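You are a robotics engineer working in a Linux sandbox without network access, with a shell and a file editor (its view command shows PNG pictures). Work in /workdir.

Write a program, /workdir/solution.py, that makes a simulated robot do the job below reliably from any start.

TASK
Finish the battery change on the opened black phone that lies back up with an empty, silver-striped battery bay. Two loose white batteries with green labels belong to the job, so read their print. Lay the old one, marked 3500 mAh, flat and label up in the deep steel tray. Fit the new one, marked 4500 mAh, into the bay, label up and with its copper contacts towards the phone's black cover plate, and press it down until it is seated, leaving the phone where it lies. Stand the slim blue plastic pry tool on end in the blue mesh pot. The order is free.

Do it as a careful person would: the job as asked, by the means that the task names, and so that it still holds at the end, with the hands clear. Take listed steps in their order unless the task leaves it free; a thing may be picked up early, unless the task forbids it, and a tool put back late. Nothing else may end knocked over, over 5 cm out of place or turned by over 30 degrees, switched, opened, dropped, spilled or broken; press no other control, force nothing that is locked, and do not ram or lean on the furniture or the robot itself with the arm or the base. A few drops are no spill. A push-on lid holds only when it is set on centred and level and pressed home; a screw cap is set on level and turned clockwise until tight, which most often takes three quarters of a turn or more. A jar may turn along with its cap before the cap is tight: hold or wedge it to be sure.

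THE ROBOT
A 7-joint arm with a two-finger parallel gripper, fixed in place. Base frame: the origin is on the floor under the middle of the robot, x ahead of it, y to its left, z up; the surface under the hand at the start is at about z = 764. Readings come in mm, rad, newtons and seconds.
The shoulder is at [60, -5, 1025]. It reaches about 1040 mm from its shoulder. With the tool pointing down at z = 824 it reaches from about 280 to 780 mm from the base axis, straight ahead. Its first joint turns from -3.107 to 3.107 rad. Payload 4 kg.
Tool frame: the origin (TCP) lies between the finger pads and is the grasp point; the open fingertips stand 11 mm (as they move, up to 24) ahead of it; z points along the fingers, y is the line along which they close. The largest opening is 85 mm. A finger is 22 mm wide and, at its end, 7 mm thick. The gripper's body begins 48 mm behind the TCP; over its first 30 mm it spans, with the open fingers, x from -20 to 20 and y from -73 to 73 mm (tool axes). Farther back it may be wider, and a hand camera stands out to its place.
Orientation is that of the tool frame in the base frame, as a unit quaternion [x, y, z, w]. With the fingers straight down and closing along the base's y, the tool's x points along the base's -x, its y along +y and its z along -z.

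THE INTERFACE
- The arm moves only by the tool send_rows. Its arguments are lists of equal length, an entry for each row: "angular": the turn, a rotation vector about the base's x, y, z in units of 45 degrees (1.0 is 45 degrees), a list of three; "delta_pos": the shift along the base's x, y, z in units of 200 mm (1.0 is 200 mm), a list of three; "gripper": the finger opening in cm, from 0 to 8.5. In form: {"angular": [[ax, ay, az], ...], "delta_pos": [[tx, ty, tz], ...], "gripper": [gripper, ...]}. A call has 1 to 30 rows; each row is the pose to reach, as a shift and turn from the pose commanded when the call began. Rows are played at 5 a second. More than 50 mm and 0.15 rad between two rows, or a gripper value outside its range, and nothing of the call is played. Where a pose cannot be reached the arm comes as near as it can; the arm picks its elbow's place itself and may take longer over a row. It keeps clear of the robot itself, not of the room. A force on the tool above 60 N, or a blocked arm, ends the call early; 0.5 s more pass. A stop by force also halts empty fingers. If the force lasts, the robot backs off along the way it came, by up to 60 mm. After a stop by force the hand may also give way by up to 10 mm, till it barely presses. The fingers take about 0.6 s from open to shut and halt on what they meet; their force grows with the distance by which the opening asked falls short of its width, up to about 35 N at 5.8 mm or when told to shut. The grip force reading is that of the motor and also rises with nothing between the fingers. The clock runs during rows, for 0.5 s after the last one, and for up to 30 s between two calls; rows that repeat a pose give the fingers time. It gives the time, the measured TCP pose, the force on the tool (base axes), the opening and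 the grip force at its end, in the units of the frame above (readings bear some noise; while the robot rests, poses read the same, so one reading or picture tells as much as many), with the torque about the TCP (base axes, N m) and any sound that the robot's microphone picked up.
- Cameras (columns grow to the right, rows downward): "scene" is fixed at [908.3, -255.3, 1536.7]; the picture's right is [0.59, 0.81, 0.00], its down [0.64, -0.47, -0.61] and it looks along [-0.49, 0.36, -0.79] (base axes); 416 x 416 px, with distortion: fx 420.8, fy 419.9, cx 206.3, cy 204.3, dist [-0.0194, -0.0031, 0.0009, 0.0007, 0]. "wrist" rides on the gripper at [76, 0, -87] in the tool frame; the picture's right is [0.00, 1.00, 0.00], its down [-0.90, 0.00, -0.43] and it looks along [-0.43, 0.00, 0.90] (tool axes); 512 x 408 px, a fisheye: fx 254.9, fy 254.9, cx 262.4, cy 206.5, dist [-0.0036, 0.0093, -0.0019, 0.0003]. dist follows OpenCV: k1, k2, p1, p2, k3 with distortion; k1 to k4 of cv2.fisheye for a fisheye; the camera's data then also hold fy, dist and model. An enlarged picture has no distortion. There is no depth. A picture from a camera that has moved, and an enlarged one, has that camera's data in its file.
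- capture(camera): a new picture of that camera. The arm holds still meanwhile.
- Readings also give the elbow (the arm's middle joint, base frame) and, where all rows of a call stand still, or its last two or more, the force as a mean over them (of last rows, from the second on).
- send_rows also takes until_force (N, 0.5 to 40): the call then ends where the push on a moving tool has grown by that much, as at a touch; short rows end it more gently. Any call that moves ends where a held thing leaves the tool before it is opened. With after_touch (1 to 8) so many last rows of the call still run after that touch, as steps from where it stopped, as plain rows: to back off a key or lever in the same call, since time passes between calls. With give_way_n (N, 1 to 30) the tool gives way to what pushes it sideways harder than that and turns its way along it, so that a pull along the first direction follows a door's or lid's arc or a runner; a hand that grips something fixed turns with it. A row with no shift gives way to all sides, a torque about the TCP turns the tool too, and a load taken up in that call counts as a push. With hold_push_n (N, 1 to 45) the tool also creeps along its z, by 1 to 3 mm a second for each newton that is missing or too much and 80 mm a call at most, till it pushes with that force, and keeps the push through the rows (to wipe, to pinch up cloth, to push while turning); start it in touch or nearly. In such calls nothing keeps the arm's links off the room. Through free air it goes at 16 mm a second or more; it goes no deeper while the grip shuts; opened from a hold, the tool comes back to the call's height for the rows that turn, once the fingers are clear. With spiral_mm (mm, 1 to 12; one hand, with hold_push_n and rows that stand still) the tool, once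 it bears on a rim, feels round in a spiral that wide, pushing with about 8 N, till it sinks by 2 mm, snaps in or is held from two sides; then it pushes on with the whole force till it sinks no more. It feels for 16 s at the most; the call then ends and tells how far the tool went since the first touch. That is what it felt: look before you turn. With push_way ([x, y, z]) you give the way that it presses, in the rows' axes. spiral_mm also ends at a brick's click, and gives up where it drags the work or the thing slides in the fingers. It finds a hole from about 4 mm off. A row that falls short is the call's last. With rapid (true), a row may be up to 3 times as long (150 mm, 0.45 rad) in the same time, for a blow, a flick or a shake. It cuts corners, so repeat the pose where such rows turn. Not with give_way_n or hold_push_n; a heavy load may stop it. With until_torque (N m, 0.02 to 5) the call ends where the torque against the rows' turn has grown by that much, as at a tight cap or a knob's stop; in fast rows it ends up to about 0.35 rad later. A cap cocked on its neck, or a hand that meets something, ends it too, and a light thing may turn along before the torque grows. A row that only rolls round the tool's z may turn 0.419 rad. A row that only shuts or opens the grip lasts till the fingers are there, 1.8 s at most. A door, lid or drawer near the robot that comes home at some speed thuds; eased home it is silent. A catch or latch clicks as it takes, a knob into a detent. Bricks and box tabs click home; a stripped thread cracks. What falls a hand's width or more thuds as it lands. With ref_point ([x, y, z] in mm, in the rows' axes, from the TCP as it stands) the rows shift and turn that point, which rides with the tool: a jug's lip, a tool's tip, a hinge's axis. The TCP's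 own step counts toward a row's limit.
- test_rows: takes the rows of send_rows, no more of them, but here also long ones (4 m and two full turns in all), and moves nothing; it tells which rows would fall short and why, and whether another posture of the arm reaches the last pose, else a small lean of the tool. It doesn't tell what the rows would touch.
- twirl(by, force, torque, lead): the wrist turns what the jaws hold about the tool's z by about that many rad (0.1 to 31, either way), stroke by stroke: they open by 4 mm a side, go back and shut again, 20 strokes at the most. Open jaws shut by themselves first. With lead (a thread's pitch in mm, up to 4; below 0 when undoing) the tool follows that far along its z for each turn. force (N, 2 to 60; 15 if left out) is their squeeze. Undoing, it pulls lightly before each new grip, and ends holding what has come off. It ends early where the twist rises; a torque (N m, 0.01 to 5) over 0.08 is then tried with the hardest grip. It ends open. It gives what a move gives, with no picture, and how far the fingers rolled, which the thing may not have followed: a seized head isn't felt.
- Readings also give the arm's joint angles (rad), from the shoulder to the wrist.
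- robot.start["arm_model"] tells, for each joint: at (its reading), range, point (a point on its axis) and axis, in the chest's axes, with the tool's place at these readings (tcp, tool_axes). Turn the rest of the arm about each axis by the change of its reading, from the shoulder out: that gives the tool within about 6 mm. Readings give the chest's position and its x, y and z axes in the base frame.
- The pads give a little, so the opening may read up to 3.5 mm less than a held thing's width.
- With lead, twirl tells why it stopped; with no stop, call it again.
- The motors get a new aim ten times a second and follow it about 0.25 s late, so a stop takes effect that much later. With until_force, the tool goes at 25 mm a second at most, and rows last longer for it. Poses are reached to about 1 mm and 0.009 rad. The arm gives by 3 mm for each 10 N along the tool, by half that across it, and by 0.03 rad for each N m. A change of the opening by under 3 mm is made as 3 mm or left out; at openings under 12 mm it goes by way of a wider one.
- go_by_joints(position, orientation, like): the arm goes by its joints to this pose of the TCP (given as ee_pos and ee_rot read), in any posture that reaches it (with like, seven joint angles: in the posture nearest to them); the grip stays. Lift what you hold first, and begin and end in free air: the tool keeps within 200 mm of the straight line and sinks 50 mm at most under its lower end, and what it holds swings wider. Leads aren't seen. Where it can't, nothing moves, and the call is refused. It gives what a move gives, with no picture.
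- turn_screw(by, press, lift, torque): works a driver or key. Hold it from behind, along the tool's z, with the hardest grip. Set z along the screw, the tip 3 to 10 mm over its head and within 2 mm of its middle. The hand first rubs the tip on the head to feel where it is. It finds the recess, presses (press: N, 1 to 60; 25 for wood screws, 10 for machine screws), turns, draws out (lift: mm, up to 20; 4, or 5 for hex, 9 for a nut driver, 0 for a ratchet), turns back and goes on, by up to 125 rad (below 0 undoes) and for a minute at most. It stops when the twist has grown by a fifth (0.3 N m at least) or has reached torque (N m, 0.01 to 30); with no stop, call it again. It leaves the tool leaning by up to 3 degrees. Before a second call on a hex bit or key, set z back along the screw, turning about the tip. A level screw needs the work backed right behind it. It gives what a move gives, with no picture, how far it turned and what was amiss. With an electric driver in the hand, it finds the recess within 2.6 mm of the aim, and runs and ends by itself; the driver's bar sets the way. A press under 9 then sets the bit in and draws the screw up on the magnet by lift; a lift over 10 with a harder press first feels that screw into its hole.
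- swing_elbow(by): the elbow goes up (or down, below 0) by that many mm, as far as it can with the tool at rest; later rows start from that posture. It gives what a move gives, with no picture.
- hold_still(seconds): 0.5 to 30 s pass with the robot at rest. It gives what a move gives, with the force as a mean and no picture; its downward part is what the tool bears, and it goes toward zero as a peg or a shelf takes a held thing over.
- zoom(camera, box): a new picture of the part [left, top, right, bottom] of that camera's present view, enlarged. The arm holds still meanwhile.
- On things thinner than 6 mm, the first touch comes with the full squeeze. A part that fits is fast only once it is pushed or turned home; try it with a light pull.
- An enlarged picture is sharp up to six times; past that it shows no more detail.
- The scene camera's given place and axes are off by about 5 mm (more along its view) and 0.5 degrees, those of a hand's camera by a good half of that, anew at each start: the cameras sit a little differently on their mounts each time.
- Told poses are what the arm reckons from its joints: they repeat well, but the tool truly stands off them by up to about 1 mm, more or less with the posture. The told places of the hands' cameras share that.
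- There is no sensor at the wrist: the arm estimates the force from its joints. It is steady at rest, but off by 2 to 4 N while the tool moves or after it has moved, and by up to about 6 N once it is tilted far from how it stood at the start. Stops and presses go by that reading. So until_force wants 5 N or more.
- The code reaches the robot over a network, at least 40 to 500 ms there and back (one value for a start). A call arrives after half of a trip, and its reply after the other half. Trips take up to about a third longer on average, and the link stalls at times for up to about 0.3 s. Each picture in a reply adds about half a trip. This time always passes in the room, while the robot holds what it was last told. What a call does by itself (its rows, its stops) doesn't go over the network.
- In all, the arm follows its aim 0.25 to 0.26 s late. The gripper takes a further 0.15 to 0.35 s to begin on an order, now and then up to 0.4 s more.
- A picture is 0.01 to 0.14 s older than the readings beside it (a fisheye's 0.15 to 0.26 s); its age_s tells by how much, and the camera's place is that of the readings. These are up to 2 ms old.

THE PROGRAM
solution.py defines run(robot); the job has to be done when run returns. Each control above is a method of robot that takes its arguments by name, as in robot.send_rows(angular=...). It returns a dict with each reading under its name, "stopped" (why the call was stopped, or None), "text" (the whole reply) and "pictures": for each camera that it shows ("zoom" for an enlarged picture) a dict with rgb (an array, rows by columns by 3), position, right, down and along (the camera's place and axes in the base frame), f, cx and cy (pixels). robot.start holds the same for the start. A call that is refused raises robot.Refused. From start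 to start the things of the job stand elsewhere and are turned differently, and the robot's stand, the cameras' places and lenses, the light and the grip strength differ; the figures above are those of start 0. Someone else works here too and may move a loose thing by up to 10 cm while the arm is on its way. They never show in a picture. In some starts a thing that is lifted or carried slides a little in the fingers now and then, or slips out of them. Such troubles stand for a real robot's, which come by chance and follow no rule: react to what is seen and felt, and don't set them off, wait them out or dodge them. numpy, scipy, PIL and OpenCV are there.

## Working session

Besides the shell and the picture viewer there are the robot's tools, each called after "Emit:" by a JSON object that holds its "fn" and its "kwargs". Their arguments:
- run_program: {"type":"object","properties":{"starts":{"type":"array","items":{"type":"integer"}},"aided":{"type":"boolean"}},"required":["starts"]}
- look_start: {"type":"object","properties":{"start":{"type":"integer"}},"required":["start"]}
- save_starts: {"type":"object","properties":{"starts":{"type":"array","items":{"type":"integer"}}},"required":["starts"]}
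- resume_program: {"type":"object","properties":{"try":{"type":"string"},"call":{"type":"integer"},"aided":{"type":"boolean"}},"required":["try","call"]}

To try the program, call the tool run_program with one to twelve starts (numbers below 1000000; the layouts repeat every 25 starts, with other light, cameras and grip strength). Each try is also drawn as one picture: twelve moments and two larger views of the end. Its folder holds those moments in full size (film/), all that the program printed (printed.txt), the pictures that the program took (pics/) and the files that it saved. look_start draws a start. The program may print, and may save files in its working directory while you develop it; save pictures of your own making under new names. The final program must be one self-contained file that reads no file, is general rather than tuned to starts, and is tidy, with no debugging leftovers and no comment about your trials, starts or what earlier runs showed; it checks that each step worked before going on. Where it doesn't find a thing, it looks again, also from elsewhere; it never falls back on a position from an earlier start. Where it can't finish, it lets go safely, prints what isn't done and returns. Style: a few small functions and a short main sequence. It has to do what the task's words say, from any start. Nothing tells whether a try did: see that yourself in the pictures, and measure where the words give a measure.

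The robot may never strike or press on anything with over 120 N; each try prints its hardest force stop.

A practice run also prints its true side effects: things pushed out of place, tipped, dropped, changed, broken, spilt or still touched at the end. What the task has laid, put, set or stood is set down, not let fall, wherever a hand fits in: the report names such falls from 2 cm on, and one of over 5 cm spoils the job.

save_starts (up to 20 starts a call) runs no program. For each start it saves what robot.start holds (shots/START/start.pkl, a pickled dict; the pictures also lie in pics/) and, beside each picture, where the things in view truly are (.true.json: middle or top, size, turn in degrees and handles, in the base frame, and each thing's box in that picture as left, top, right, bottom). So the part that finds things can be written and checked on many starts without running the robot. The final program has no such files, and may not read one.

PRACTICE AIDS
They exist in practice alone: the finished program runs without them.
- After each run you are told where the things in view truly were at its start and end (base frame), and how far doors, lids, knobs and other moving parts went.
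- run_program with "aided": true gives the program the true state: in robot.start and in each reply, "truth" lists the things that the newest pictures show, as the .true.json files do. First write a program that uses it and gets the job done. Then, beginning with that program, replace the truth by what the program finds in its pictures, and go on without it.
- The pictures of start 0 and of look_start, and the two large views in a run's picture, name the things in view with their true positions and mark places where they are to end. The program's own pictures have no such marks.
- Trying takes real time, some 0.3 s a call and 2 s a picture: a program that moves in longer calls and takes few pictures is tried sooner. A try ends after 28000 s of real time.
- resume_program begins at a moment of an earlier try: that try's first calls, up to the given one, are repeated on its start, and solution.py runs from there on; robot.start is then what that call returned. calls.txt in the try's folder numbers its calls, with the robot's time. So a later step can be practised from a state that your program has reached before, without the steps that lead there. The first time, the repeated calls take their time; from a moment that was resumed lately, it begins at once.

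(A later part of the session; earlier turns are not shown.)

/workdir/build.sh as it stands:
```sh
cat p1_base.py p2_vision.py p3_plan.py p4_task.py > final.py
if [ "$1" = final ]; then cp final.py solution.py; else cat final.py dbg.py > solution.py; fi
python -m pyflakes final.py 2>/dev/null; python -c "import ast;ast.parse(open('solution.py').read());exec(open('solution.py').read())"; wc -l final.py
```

```bash
cd /workdir && sh build.sh final && awk 'length > 120 {print FILENAME": "FNR}' solution.py; grep -n -i -E "debug|truth|start [0-9]|trial|open\(|imwrite|pickle|TODO" solution.py; cat p1_base.py p2_vision.py
```

```text
1152 final.py
"""Finish a phone's battery change: old battery into the tray, new one into the bay, pry tool into the pot.

Lengths are in mm and angles in degrees. A thing's pose is that of the middle of its upper face, with x along
its length. The hand's pose is that of the TCP, with x towards its camera and z up the arm.
"""
from collections import namedtuple
from copy import copy
from functools import partial
from itertools import combinations, product

import cv2
import numpy as np
from scipy.optimize import least_squares
from scipy.spatial import ConvexHull
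from scipy.spatial.transform import Rotation

UP = np.array([0.0, 0.0, 1.0])
BENCH = 764.0                 # rough height of the bench; contacts are found by touch
TRAVEL = BENCH + 130          # the empty hand clears everything on the bench at this height


class Trouble(Exception):
    """A step did not work out and has to be looked at again."""


class Missing(Trouble):
    """A thing was looked for all over the bench and not found."""


def require(condition, trouble):
    if not condition:
        raise Trouble(trouble)


# ---------------------------------------------------------------- geometry

def wrap(angle, period=360):
    return (angle + period / 2) % period - period / 2


def unit(angle):
    return np.array([np.cos(np.radians(angle)), np.sin(np.radians(angle)), 0.0])


def bearing(vector):
    return np.degrees(np.arctan2(vector[1], vector[0]))


def flat_length(vector):
    return np.hypot(vector[0], vector[1])


def at_height(point, z):
    return np.array([point[0], point[1], z])


def turn(yaw, pitch=0.0, roll=0.0):
    return Rotation.from_euler("ZYX", [yaw, pitch, roll], degrees=True).as_matrix()


class Pose(namedtuple("Pose", "p yaw pitch roll", defaults=(0.0, 0.0))):
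    @classmethod
    def of(cls, p, axes):
        return cls(np.array(p, float), *Rotation.from_matrix(axes).as_euler("ZYX", degrees=True))

    @property
    def axes(self):
        return turn(self.yaw, self.pitch, self.roll)

    @property
    def lean(self):
        return np.degrees(np.arccos(np.clip(self.axes[2, 2], -1, 1)))

    def to_base(self, points):
        return self.p + np.asarray(points) @ self.axes.T

    def to_own(self, points):
        return (np.asarray(points) - self.p) @ self.axes

    def moved(self, vector):
        return self._replace(p=self.p + vector)

    def carried(self, before, after):
        """Where this pose ends up if it rides with something that goes from one pose to another."""
        return Pose.of(after.to_base(before.to_own(self.p)), after.axes @ before.axes.T @ self.axes)


ORIGIN = Pose(np.zeros(3), 0.0)


def wrist_turn(hand):
    """About where the arm's last joint stands; its range ends near half a turn either way."""
    return wrap(hand.yaw - bearing(hand.p))


def between(start, end, shares):
    """Hand poses on a straight way, turning the way round that keeps the last joint within its range."""
    change = np.array(end[1:]) - start[1:]
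    near = abs(wrap(change[0])) < 25
    change[0] = wrap(change[0]) if near else bearing(end.p) + wrist_turn(end) - start.yaw
    return [Pose(start.p + k * (end.p - start.p), *(start[1:] + k * change)) for k in shares]


def along(stops, count=6):
    """Hand poses on the way through several stops."""
    poses = [stops[0]._replace(yaw=bearing(stops[0].p) + wrist_turn(stops[0]))]
    for stop in stops[1:]:
        poses += between(poses[-1], stop, np.linspace(0, 1, count + 1)[1:])
    return poses


def overhead(hand, z, radius=750):
    """The same pose at another height, drawn in where the arm would not reach so far."""
    return hand._replace(p=at_height(hand.p * min(1.0, radius / flat_length(hand.p)), z))


def lookout(point, height):
    """A pose that looks down on a point of the bench, with all of the hand on its near side."""
    place = np.clip(flat_length(point) - 100, 350, 740) * unit(bearing(point))
    return Pose(at_height(place, BENCH + height), bearing(point), -15)


# ---------------------------------------------------------------- the arm and its camera

class Arm:
    def __init__(self, robot):
        self.robot, self.state, self.opening = robot, robot.start, 85.0
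        self.sounds = ""
        self.lens = lens = robot.start["pictures"]["wrist"]
        self.camera_place = self.hand.to_own(lens["position"])
        self.camera_axes = np.array([lens["right"], lens["down"], lens["along"]]) @ self.hand.axes
        self.camera_error = np.zeros(3)

    @property
    def hand(self):
        """The measured pose; its yaw counts whole turns the way the last joint does."""
        hand = Pose.of(self.state["ee_pos"], Rotation.from_quat(self.state["ee_rot"]).as_matrix() * [1, -1, -1])
        near = bearing(hand.p) + np.degrees(self.state["joint angles"][6])
        return hand._replace(yaw=near + wrap(hand.yaw - near))

    @property
    def width(self):
        return self.state["gripper_width"]

    @property
    def push(self):
        return np.array(self.state.get("mean force", self.state["contact_force"]), float)

    def rows(self, start, poses):
        turns = Rotation.from_matrix([pose.axes @ start.axes.T for pose in poses]).as_rotvec(degrees=True)
        return dict(delta_pos=[((pose.p - start.p) / 200).tolist() for pose in poses],
                    angular=(turns / 45).tolist(), gripper=[self.opening / 10] * len(poses))

    def reaches(self, stops):
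        """Whether the arm gets through these poses with a little reach to spare."""
        way = along([self.hand, *(stop.moved(10 * unit(bearing(stop.p))) for stop in stops)], 30 // len(stops))
        return "would fall short" not in self.robot.test_rows(**self.rows(way[0], way[1:]))["text"]

    def go(self, target, step=40.0, rest=1, **options):
        """Move in a straight line, easing in and out; tell whether a touch ended the move."""
        start = self.hand
        end = between(start, target, [1.0])[0]
        rows = max(np.linalg.norm(end.p - start.p) / step, np.linalg.norm(np.subtract(end[1:], start[1:])) / 7.5)
        speeds = [0.5] + [1.0] * int(rows) + [0.5]
        poses = [start] + between(start, target, [*np.cumsum(speeds) / sum(speeds)] + [1.0] * rest)
        for first in range(0, len(poses) - 1, 30):
            self.state = self.robot.send_rows(**self.rows(poses[first], poses[first + 1:first + 31]), **options)
            self.sounds += str(self.state.get("heard", ""))
            require("out of reach" not in self.state["text"], "a pose is out of the arm's reach")
            if self.state["stopped"]:
                require("as was asked" in self.state["stopped"], self.state["stopped"].split(";")[0])
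                return True
        return False

    def unwind(self, target):
        """Go to a pose in free air with the elbow up, so that it is the last joint that turns the hand."""
        orientation = Rotation.from_matrix(target.axes * [1, -1, -1]).as_quat()
        like = [float(np.radians(bearing(target.p))), 0.2, 0.0, 1.5, 0.0, 1.2, 0.0]
        self.state = self.robot.go_by_joints(position=target.p.tolist(), orientation=orientation.tolist(), like=like)

    def travel(self, target):
        """Go through free air; where the straight way is out of reach, draw in first and go by the joints."""
        if not self.reaches([target]):
            self.go(overhead(self.hand, TRAVEL + 60, radius=600))
            self.unwind(target)
        self.go(target, rest=2)

    def settle(self, target):
        """Go to a pose and correct what the arm missed it by."""
        for _ in range(3):
            require(not self.go(target, step=5, rest=2, until_force=15), "something is in the hand's way")
            if np.linalg.norm(self.hand.p - target.p) < 0.4:
                break

    def rise(self, height, step=40.0, **options):
        return self.go(self.hand.moved(height * UP), step, **options)

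    def touch(self, depth, up=UP):
        """Go down slowly by this much at most; tell whether something was met."""
        return self.go(self.hand.moved(-depth * up), step=2.5, until_force=6)

    def set_opening(self, opening):
        self.opening = opening
        self.rise(0, rest=2)

    def look(self, point, radius):
        """An enlarged picture of the hand's camera that takes in this much round a point."""
        ring = self.hand.to_own([point + radius * unit(a) for a in range(0, 360, 30)])
        rays = (ring - self.camera_place) @ self.camera_axes.T
        off_axis = np.hypot(rays[:, 0], rays[:, 1])
        pixels = rays[:, :2] * (self.lens["f"] * np.arctan2(off_axis, rays[:, 2]) / off_axis)[:, None]
        pixels = np.clip(pixels, [-170, -195], 170) + [self.lens["cx"], self.lens["cy"]]
        low, high = pixels.min(0), pixels.max(0)
        return self.zoom(np.r_[low, np.maximum(high, low + 30)])

    def zoom(self, box):
        reply = self.robot.zoom(camera="wrist", box=[int(v) for v in box])
        self.sounds += str(reply.get("heard", ""))
        return View(reply["pictures"]["zoom"], box, self.hand.axes @ self.camera_error)


class View:
    """An undistorted picture with its camera."""

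    def __init__(self, picture, box=None, error=0.0):
        self.rgb, self.box = np.asarray(picture["rgb"], np.float32), box
        self.eye = np.array(picture["position"], float) - error
        lens = np.array([[picture["f"], 0, picture["cx"]], [0, picture["f"], picture["cy"]], [0, 0, 1]])
        self.matrix = lens @ np.array([picture["right"], picture["down"], picture["along"]])

    def pixels(self, points):
        rays = (points - self.eye) @ self.matrix.T
        return rays[..., :2] / np.maximum(rays[..., 2:], 1e-6)

    def shows(self, points):
        pixels = self.pixels(points)
        return bool(np.all((pixels > 0) & (pixels < self.rgb.shape[1::-1])))

    def rays(self, pixels):
        pixels = np.asarray(pixels, float)
        return np.concatenate([pixels, np.ones_like(pixels[..., :1])], -1) @ np.linalg.inv(self.matrix).T

    def from_above(self, image, pose, length, width, mm):
        """Resample an image in a pose's plane: columns run along its x, rows along its y."""
        size = np.array([round(length / mm), round(width / mm)])
        corner = pose.to_base(np.append(-(size - 1) / 2 * mm, 0))
        plane = np.column_stack([pose.axes[:, 0] * mm, pose.axes[:, 1] * mm, corner - self.eye])
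        return cv2.warpPerspective(image, self.matrix @ plane, tuple(size.tolist()),
                                   flags=cv2.INTER_LINEAR | cv2.WARP_INVERSE_MAP)


# ---------------------------------------------------------------- what the things look like

def whiteness(rgb):
    return rgb.min(2)


def brightness(rgb):
    return rgb.max(2)


def coloured(rgb, first_hue, last_hue, least_saturation):
    hue, saturation, value = cv2.split(cv2.cvtColor(cv2.GaussianBlur(rgb, (0, 0), 0.8), cv2.COLOR_RGB2HSV))
    return np.float32((hue > first_hue) & (hue < last_hue) & (saturation > least_saturation) & (value > 30))


def deep_blue(rgb, least_saturation=0.3):
    return coloured(rgb, 213, 242, least_saturation)


def solid_blue(rgb):
    """Deep blue without the specks that a coloured background makes in the pot's mesh."""
    return cv2.morphologyEx(deep_blue(rgb, 0.45), cv2.MORPH_OPEN, np.ones((5, 5)))


def green(rgb):
    return cv2.morphologyEx(coloured(rgb, 130, 175, 0.3), cv2.MORPH_CLOSE, np.ones((3, 3)))


def cyanness(rgb):
    return np.maximum(rgb[..., 1:].min(2) - rgb[..., 0], 0)


def outline(length, width, x=0.0, y=0.0, z=0.0, corner=0.0, dark=False):
    """Edge points of a rounded rectangle, each with the way the shade rises there."""
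    rows = []
    for angle, out, along in (0, length, width), (90, width, length), (180, length, width), (270, width, length):
        normal, tangent, half = unit(angle), unit(angle + 90), along / 2 - corner
        count = int(np.ceil(half / 1.5))
        rows += [(out / 2 * normal + half * (2 * i + 1 - count) / count * tangent, normal) for i in range(count)]
        if corner:
            pivot = (out / 2 - corner) * normal + half * tangent
            rows += [(pivot + corner * unit(angle + a), unit(angle + a)) for a in (15, 45, 75)]
    return np.array([[*(p + [x, y, z]), *(n if dark else -n)] for p, n in rows])


def body(length, width, height, x=0.0, corner=0.0):
    """Points on the walls of an upright box."""
    levels = np.arange(0, height, 8.0)
    return np.vstack([outline(length, width, x, z=-level, corner=corner)[:, :3] for level in levels])


# period: the turn after which it looks the same; sure: the share of its edges that has to be seen
Kind = namedtuple("Kind", "height period shade sure edges body")

STRIPES = [outline(65.8, 7.25, y=y, z=-4.5, dark=True) for y in (18.1, -18.1)]
PLATE_MARKS = [outline(11.1, 11.1, 51.2, corner=5.55), outline(6.5, 6.5, 67.0, 10.4),
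               outline(7.0, 7.0, 67.7, -3.5), outline(8.7, 5.8, 55.6, -10.9)]

BATTERY = Kind(4, 360, whiteness, 0.55,
               np.vstack([outline(69.9, 58.9, 2.6), outline(10.4, 35.7, -14.1, dark=True)]), body(76, 60, 4))
PHONE = Kind(7, 360, brightness, 0.55,        # its pose is that of the bay, with x towards the cover plate
             np.vstack([outline(153, 70, 17.5, z=-1, corner=8, dark=True), *STRIPES, *3 * PLATE_MARKS]),
             body(156, 72, 7, 17.5, corner=8))
BAY = PHONE._replace(period=180, sure=0.85, edges=np.vstack(STRIPES), body=body(80, 62, 4))
TRAY = Kind(30, 180, whiteness, 0.7, outline(128, 98.4, corner=10),
            np.vstack([body(130, 100, 30, corner=10), body(120, 90, 30, corner=6)]))
POT = Kind(85, 90, cyanness, 0.55,
           np.vstack([outline(74, 74, corner=13), outline(64.6, 64.6, corner=8, dark=True)]),
           np.vstack([body(74, 74, 85, corner=13), body(63, 63, 85, corner=8)]))
PRY = Kind(6, 180, deep_blue, None, None, body(87, 8, 6))
THINGS = {"old": BATTERY, "new": BATTERY, "phone": PHONE, "tray": TRAY, "pot": POT, "pry": PRY}

# the strokes of the first digit on a battery's label, to the right of and above that digit's middle
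DIGIT_PLACE = (-14.1, 13.7, 0.0)
DIGITS = {
    "old": [(-1.0, 1.3), (-0.6, 1.9), (0.2, 2.1), (1.0, 1.9), (1.3, 1.2), (0.9, 0.5), (0.0, 0.1),
            (0.9, -0.2), (1.4, -0.9), (1.1, -1.6), (0.2, -1.9), (-0.6, -1.7), (-1.0, -1.0)],
    "new": [(1.0, -2.0), (1.0, 2.1), (0.6, 2.1), (-1.2, -0.9), (1.8, -0.9)]}


# ---------------------------------------------------------------- finding things in a picture

def candidates(view, kind, middle, span):
    """Rough poses in a square of the bench where the picture's edges run like those of the thing."""
    mm, plane = 2.0, Pose(middle, 0.0)
    half = int(np.linalg.norm(kind.edges[:, :2], axis=1).max() / mm) + 1
    span += 2 * half * mm
    image = cv2.GaussianBlur(np.log(kind.shade(view.rgb) + 20), (0, 0), 1.0)
    image = cv2.GaussianBlur(view.from_above(image, plane, span, span, mm), (0, 0), 0.8)
    slope = np.dstack(np.gradient(image)[::-1])
    slope /= np.linalg.norm(slope, axis=2, keepdims=True) + 0.04
    yaws, scores = np.arange(0, kind.period, 5.0), []
    for yaw in yaws:
        pattern = np.zeros((2 * half + 1, 2 * half + 1, 2), np.float32)
        columns, rows = np.round(kind.edges[:, :3] @ turn(yaw)[:2].T / mm).astype(int).T + half
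        pattern[rows, columns] = kind.edges[:, 3:] @ turn(yaw)[:2].T
        scores.append(cv2.matchTemplate(slope, pattern, cv2.TM_CCORR))
    best, best_yaw = np.max(scores, 0), yaws[np.argmax(scores, 0)]
    for _ in range(4):
        row, column = np.unravel_index(best.argmax(), best.shape)
        offset = (np.array([column, row]) - (len(best) - 1) / 2) * mm
        yield Pose(middle + np.append(offset, 0), best_yaw[row, column])
        cv2.circle(best, (int(column), int(row)), 10, -1e3, -1)


def trace_edges(view, image, points, normals, reach):
    """For each edge point, the pixel nearby where the shade rises most steeply, and whether the rise is clear."""
    steps = np.arange(-reach - 1, reach + 1.01, 0.2)
    pixels = view.pixels(points[:, None] + normals[:, None] * steps[:, None]).astype(np.float32)
    values = cv2.remap(image, pixels, None, cv2.INTER_LINEAR, borderValue=np.nan)
    values = cv2.GaussianBlur(values, (9, 1), 2)
    rise = np.nan_to_num(np.gradient(values, axis=1))
    peak = 5 + (rise * (1 - 0.3 * (steps / reach) ** 2))[:, 5:-5].argmax(1)
    index = np.arange(len(points))
    before, at, after = (rise[index, peak + k] for k in (-1, 0, 1))
    offset = steps[peak] + 0.2 * np.clip((after - before) / np.maximum(4 * at - 2 * (before + after), 1e-6), -1, 1)
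    clear = values[index, peak + 5] + 10 > 1.15 * (values[index, peak - 5] + 10)
    return view.pixels(points + normals * offset[:, None]), clear


Fit = namedtuple("Fit", "pose seen")      # seen: the share of the edges that lie where they belong


def fit(view, kind, pose):
    """Refine a pose on the picture's edges. Only a battery may lean."""
    image = cv2.GaussianBlur(kind.shade(view.rgb), (0, 0), 0.7)
    points, normals = kind.edges[:, :3], kind.edges[:, 3:]
    first = values = np.r_[pose.p, pose[1:]]
    hold = np.array(4 * [0.01] + 2 * [0.05 if kind is BATTERY else 100.0])

    def gaps(v):
        axes = turn(*v[3:])
        eye, own_rays = (view.eye - v[:3]) @ axes, rays @ axes
        met = eye + own_rays * (points[:, 2:] - eye[2]) / own_rays[:, 2:]
        return np.sum((met - points) * normals, 1)

    for reach in 4.0, 3.0, 2.0, 1.2:
        pixels, clear = trace_edges(view, image, pose.to_base(points), normals @ pose.axes.T, reach)
        rays = view.rays(pixels)
        values = least_squares(lambda v: np.r_[gaps(v)[clear], hold * (v - first)], values,
                               loss="cauchy", f_scale=reach / 5, max_nfev=25).x
        pose = Pose(values[:3], *values[3:])
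    return Fit(pose, np.mean(clear & (np.abs(gaps(values)) < 0.7)))


def clearest(fits, kind):
    return [pose for pose, seen in sorted(fits, key=lambda found: -found.seen) if seen >= kind.sure]


def bars(view, colour, middle, span):
    """Pose, length and width of each patch of a colour, as it appears at the height of a point.

    Glare can cut a bar in two, so pairs of patches that fill much of their common outline count as well.
    """
    mm = 0.4
    mask = np.uint8(view.from_above(colour(view.rgb), Pose(middle, 0.0), span, span, mm) > 0.5)
    patches = [patch for patch in cv2.findContours(mask, cv2.RETR_EXTERNAL, cv2.CHAIN_APPROX_SIMPLE)[0]
               if cv2.contourArea(patch) * mm ** 2 > 25]
    for group in [*combinations(patches, 2), *combinations(patches, 1)]:
        centre, sides, angle = cv2.minAreaRect(np.vstack(group))
        if len(group) == 1 or sum(map(cv2.contourArea, group)) > 0.45 * sides[0] * sides[1]:
            place = middle + np.append((np.array(centre) - (len(mask) - 1) / 2) * mm, 0)
            yield Pose(place, angle + 90 * (sides[1] > sides[0])), (max(sides) + 1) * mm, (min(sides) + 1) * mm


def fit_round_label(view, label):
    """Fit a battery round a green label, trying level and leaning poses until one matches well."""
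    fits, leans = [], [(0, 0)] + [lean for a in (25, -25, 45, -45) for lean in ((a, 0), (0, a))]
    for lean, side in product(leans, (90, -90)):
        guess = Pose(label.p, label.yaw + side, *lean)
        fits.append(fit(view, BATTERY, guess._replace(p=guess.to_base([14.1, 0, 0]))))
        if fits[-1].seen > 0.9:
            break
    return max(fits, key=lambda found: found.seen)


def shines(view, tray):
    """Whether a place is brighter than its surroundings, as bare steel is."""
    patch = view.from_above(whiteness(view.rgb), tray, 210, 180, 2.0) + 10
    return np.median(patch[24:-24, 24:-24]) > 1.3 * np.median(patch)


def find(view, kind, middle, span):
    """The things of a kind that the picture shows in a level square round a point, the clearest first."""
    if kind is PRY:
        found = bars(view, deep_blue, middle - 3 * UP, span + 90)
        shortest = 83 - np.linalg.norm(view.eye - middle) / 28      # from afar its thin ends fade away
        return [pose.moved(3 * UP) for pose, length, width in found if shortest < length < 98 and 4 < width < 14]
    if kind is BATTERY:
        found = bars(view, green, middle, span + 70)
        fits = [fit_round_label(view, pose) for pose, length, width in found if 20 < length < 45 and width < 16]
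    else:
        fits = [fit(view, kind, rough) for rough in candidates(view, kind, middle, span)]
    return [pose for pose in clearest(fits, kind)
            if -20 < pose.p[2] - middle[2] < 40 and (kind is not TRAY or shines(view, pose))]


def find_again(view, kind, pose):
    """The thing's exact pose, if the picture shows it close to this one."""
    if kind is PRY:
        found = find(view, PRY, pose.p, 30)
    else:
        found = clearest([fit(view, kind, pose.moved([x, y, 0])) for x, y in product((0, 6, -6), repeat=2)], kind)
    for fitted in found:
        turned = wrap(fitted.yaw - pose.yaw, kind.period)
        if abs(turned) < 8 and np.linalg.norm(fitted.p - pose.p) < 16:
            return fitted._replace(yaw=pose.yaw + turned)
    return None


def far_end(view, line):
    """How far along a level line the end of the pry tool appears."""
    parts = [(line.to_own(pose.p), length) for pose, length, _ in bars(view, deep_blue, line.p, 150)
             if abs(wrap(pose.yaw - line.yaw, 180)) < 15]
    ends = [place[0] + length / 2 for place, length in parts if abs(place[1]) < 11]
    require(ends, "pry is not to be seen in the fingers")
    return max(ends)


def pry_in_pot(view, pot):
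    """The pry tool's pose if it shows inside the pot's rim; x runs down to its foot.

    Either end of the blue bar may be the one on the floor: the right choice brings the other end to a wall.
    """
    found = bars(view, solid_blue, pot.p, 130)
    lines = [pose.to_base([[2 - length / 2, 0, 0], [length / 2 - 2, 0, 0]])
             for pose, length, _ in sorted(found, key=lambda bar: -bar[1]) if length > 10]
    ends = next((ends for ends in lines if np.abs(pot.to_own(ends)[:, :2]).max() < 38), None)
    if ends is None:
        return None
    options = []
    for down, up in ends - view.eye, ends[::-1] - view.eye:
        foot = view.eye + down * (down[2] + 3 - POT.height) / down[2]
        tops = view.eye + up * np.linspace(0.9, np.linalg.norm(foot - view.eye) / np.linalg.norm(up), 100)[:, None]
        top = tops[np.argmin(np.abs(np.linalg.norm(tops - foot, axis=1) - 85))]
        foot_out, top_out = np.abs(pot.to_own([foot, top])[:, :2]).max(1) - 30
        slope = np.degrees(np.arctan2(top[2] - foot[2], flat_length(top - foot)))
        axis = Pose((foot + top) / 2, bearing(foot - top), slope)
        options.append((max(foot_out, 0) + abs(top_out), axis.moved(3 * axis.axes[:, 2])))
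    return min(options, key=lambda option: option[0])[1]


def read_label(view, battery):
    """Tell the old battery (3500) from the new one (4500) by its first digit; None where it is unclear."""
    place = Pose(np.array(DIGIT_PLACE), -90).carried(ORIGIN, battery)
    patch = view.from_above(whiteness(view.rgb), place, 4.8, 6.6, 0.1)
    scores = {}
    for name, strokes in DIGITS.items():
        glyph = np.zeros((56, 38), np.float32)
        cv2.polylines(glyph, [np.round(np.array(strokes) * 10 + [17, 27]).astype(np.int32)], False, 1.0, 8)
        scores[name] = cv2.matchTemplate(patch, cv2.GaussianBlur(glyph, (0, 0), 2.5), cv2.TM_CCOEFF_NORMED).max()
    worse, better = sorted(scores, key=scores.get)
    return better if scores[better] > max(0.7, scores[worse] + 0.15) else None
```

```bash
cd /workdir && cat p3_plan.py
```

```text
# ---------------------------------------------------------------- the hand's shape

# rise: how far the lower of the two gripped spots lies above the thing's middle
Grip = namedtuple("Grip", "hand opening width rise")


def tip_reach(opening):
    """How far the fingertips stand ahead of the TCP."""
    return float(np.interp(opening, [20, 40, 60, 70, 85], [24.2, 22.4, 18.8, 16.1, 11.0]))


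def hand_parts(opening):
    """Boxes round one half of the hand: from and to in x, in the distance from its middle plane, and in z."""
    jaw = opening / 2
    return np.array([[-11, 11, jaw, jaw + 8, -tip_reach(opening), -6], [-11, 11, jaw, jaw + 13, -6, 8],
                     [-13, 13, jaw, jaw + 21, 8, 20], [-13, 13, 0, jaw + 32, 20, 30],
                     [-18, 18, 0, min(jaw + 48, 75), 30, 48], [-20, 20, 0, min(jaw + 58, 75), 48, 86],
                     [-55, 97, 0, 45, 84, 170]])


def fingertips(hand, opening):
    """The corners of the two fingers' ends."""
    return hand.to_base([[x, side * (opening / 2 + y), -tip_reach(opening)]
                         for x, y, side in product((-11, 11), (0, 7), (-1, 1))])


def box_round(kind):
    low, high = kind.body.min(0), kind.body.max(0)
    return np.array([[low[0], high[0], 0, high[1], -kind.height, 0]])


def gap_to(boxes, points):
    points = np.column_stack([points[:, 0], abs(points[:, 1]), points[:, 2]])[:, None]
    outside = np.maximum(np.maximum(boxes[:, 0::2] - points, points - boxes[:, 1::2]), 0)
    return np.linalg.norm(outside, axis=2).min(initial=np.inf)


def grip_on(thing, kind, place, side, pitch, roll=0, play=8.5):
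    """The hand astride a thing, with the lowest corner of its fingertips level with the thing's underside."""
    width = 2 * np.max(kind.body @ unit(side + 90))
    axes, opening = turn(side, pitch, roll), width + play
    tip = axes @ [11 * np.sign(pitch), 0, -tip_reach(opening)]
    hand = Pose(place * unit(side) + (opening / 2 * abs(axes[2, 1]) - kind.height) * UP - tip, side, pitch, roll)
    spots = thing.to_base([place * unit(side) + width / 2 * unit(side + a) for a in (90, -90)])
    return Grip(hand.carried(ORIGIN, thing), opening, width, spots[:, 2].min() - thing.p[2])


def levelled(pose):
    return Pose(pose.p, pose.yaw) if pose.lean < 2.5 else pose


# ---------------------------------------------------------------- what is known about the bench

SEARCH_HEIGHT = 350
SEARCH_POINTS = [radius * unit(azimuth) for radius, azimuth in
                 [(610, 20), (610, -5), (610, 45), (450, 45), (450, 10), (450, -25), (640, -25), (680, 10)]]
NEARBY = [(0, 0, 0), (0, 110, 0), (0, -110, 0), (-90, 0, 0), (60, 0, 0)]      # ahead and to the left of a place


class Bench:
    """Where the things of the job were first and last seen, and which of them is in the hand."""

    def __init__(self, arm):
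        self.arm, self.poses, self.first_poses, self.fresh, self.load = arm, {}, {}, set(), None
        self.patch = np.zeros((0, 3))      # the sides of the outline round the things where they were first seen
        self.bad_spots = []       # where the fingers came down in vain
        self.tried = []           # the grips that were tried since a thing was last in the hand

    def note(self, name, pose):
        self.poses[name] = pose
        self.fresh.add(name)
        self.first_poses.setdefault(name, pose)
        bodies = [first.to_base(THINGS[thing].body) for thing, first in self.first_poses.items()]
        self.patch = ConvexHull(np.vstack(bodies)[:, :2]).equations

    def which_battery(self, pose):
        for name in "old", "new":
            if name in self.fresh and flat_length(self.poses[name].p - pose.p) < 8:
                return name
        view = self.arm.look(pose.p, 55)
        return read_label(view, fit(view, BATTERY, pose).pose)

    def overlook(self, point, height):
        """Look down on a point and note the things in view."""
        self.arm.travel(lookout(point, height))
        view = self.arm.look(at_height(point, BENCH), height)

        def sightings(kind):
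            found = find(view, kind, at_height(point, BENCH + 3 + kind.height), 2 * height)
            return [pose for pose in found if view.shows(pose.to_base(kind.body)) and self.stray(pose.p[None]) < 250]

        for pose in sightings(BATTERY):
            if name := self.which_battery(pose):
                self.note(name, pose)
        for name in "phone", "tray", "pot", "pry":
            if name not in self.fresh or view.shows(self.poses[name].to_base(THINGS[name].body)):
                for pose in sightings(THINGS[name])[:1]:
                    self.note(name, pose)

    def search(self, names, points, height):
        for point in points:
            if not self.fresh.issuperset(names):
                self.overlook(point, height)

    def locate(self, name):
        """Take a fresh look at a thing: where it was, then from other sides, then all over the bench."""
        self.fresh.discard(name)
        if name in self.poses:
            last = self.poses[name].p
            self.search([name], Pose(last, bearing(last)).to_base(NEARBY), 190)
        self.search([name], SEARCH_POINTS, SEARCH_HEIGHT)
        if name not in self.fresh:
            raise Missing(f"{name} is not to be seen")
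        return self.poses[name]

    def known(self, name):
        return self.poses[name] if name in self.fresh else self.locate(name)

    def confirm(self, name, kind=None):
        """Measure a thing closely from where the hand is; with a load, by the edges ahead of the fingers."""
        kind, last = kind or THINGS[name], self.poses[name]
        if self.load:
            kind = kind._replace(edges=kind.edges[self.arm.hand.to_own(last.to_base(kind.edges[:, :3]))[:, 0] > 10])
        pose = find_again(self.arm.look(last.p, np.abs(kind.body[:, :2]).max() + 20), kind, last)
        if not pose:
            self.fresh.discard(name)
            raise Trouble(f"{name} is not where it was")
        self.poses[name] = pose
        return pose

    def unload(self):
        """The load leaves the hand about here; where it comes to rest has yet to be seen."""
        self.poses[self.load.name] = self.load.pose_with(self.arm.hand)
        self.fresh.discard(self.load.name)
        self.load = None

    def front(self):
        """The robot's side of the row that the things form along the bench: the hand may lean that way."""
        places = np.array([pose.p[:2] for pose in self.first_poses.values()])
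        across = np.linalg.svd(places - places.mean(0))[2][1]
        return bearing(-across * np.sign(across @ places.mean(0)))

    def allows(self, hand):
        """Whether the last joint is within its range and the wrist stays out of the space behind the things."""
        back = -unit(self.front())
        rearmost = max(pose.p @ back for pose in self.first_poses.values())
        return abs(wrist_turn(hand)) < 168 and hand.to_base([0, 0, 280]) @ back < rearmost + 60

    def stray(self, points):
        """How far points lie outside the patch that the things first took up; other clutter may lie there."""
        return np.max(points[:, :2] @ self.patch[:, :2].T + self.patch[:, 2], initial=0)

    def lies_over(self, name, pose):
        """Whether a pose's middle lies within a thing's outline."""
        return name in self.poses and not gap_to(box_round(THINGS[name]), self.poses[name].to_own([pose.p]) * [1, 1, 0])

    def obstacles(self, *but):
        bodies = [pose.to_base(THINGS[name].body) for name, pose in self.poses.items() if name not in but]
        return np.vstack([np.zeros((0, 3)), *bodies])

    def space(self, name, pose):
        """The least distance to the other things if a thing lay at this pose."""
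        points = pose.to_base(THINGS[name].body)
        return min(gap_to(box_round(THINGS[other]), place.to_own(points))
                   for other, place in self.poses.items() if other != name)

    def room(self, name, pose, grip):
        """The least distance to the other things as the hand comes down on a thing at this pose."""
        points = self.obstacles(name, *(flat for flat in ("phone", "old", "new") if self.lies_over(flat, pose)))
        points = np.vstack([points[pose.to_own(points)[:, 2] > 1.5 - THINGS[name].height], *self.bad_spots])
        hands = along([overhead(grip.hand.moved(30 * pose.axes[:, 2]), TRAVEL), grip.hand])
        return min(gap_to(hand_parts(grip.opening), hand.to_own(points)) for hand in hands)


class Load:
    """A thing in the fingers. Its pose is kept as if the hand still stood where it took hold."""

    def __init__(self, arm, name, pose, opening):
        self.arm, self.name, self.opening, self.hand, self.width = arm, name, opening, arm.hand, arm.width
        self.pose = self.origin = pose
        self.first_view = arm.look(pose.p, 65)

    @property
    def held(self):
        return self.arm.width > (1 if self.name == "pry" else self.width - 4)

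    def pose_with(self, hand):
        return self.pose.carried(self.hand, hand)

    def hand_for(self, target):
        return self.hand.carried(self.pose, target)

    def gap(self, hand, points):
        """The least distance from the hand and this load to some points."""
        return min(gap_to(box_round(THINGS[self.name]), self.pose_with(hand).to_own(points)),
                   gap_to(hand_parts(self.opening), hand.to_own(points)))

    def lowest(self, hand):
        return self.pose_with(hand).to_base(THINGS[self.name].body)[:, 2].min() - THINGS[self.name].height

    def measure(self):
        """See how the thing sits in the fingers now."""
        require(self.held, f"{self.name} slipped out of the fingers")
        view = copy(self.first_view)
        view.rgb = self.arm.zoom(view.box).rgb
        pose = self.pry_pose(view) if self.name == "pry" else self.battery_pose(view)
        require(pose.carried(self.origin, ORIGIN).lean < 25, f"{self.name} has swung round in the fingers")
        self.pose = pose

    def battery_pose(self, view):
        pose, seen = fit(view, BATTERY, self.pose)
        if seen < 0.65:      # it has slid or swung too far to be followed
            found = find(view, BATTERY, self.pose.p, 60)
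            require(found, f"{self.name} is not to be seen in the fingers")
            pose = found[0]
        return pose

    def pry_pose(self, view):
        """It can swing round the pads; the line of sight to its free end tells how far."""
        middle = Pose(self.origin.p - 3 * UP, self.hand.yaw)
        first_end, end = far_end(self.first_view, middle), far_end(view, middle)
        pads, eye = middle.to_own(self.hand.to_base([0, 0, -21])) * [1, 0, 0], middle.to_own(view.eye)
        pitches = np.arange(-20, 60, 0.5)
        swings = [Pose(pads - turn(0, pitch) @ pads, 0.0, pitch) for pitch in pitches]
        rays = np.array([swing.to_base([first_end, 0, 0]) for swing in swings]) - eye
        misses = np.abs(eye[0] - rays[:, 0] * eye[2] / rays[:, 2] - end)
        swing = swings[np.argmin(misses + 0.35 * np.abs(pitches))]      # a swing counts only where it clearly shows
        return Pose(middle.to_base(swing.to_base(3 * UP)), middle.yaw, swing.pitch)
```

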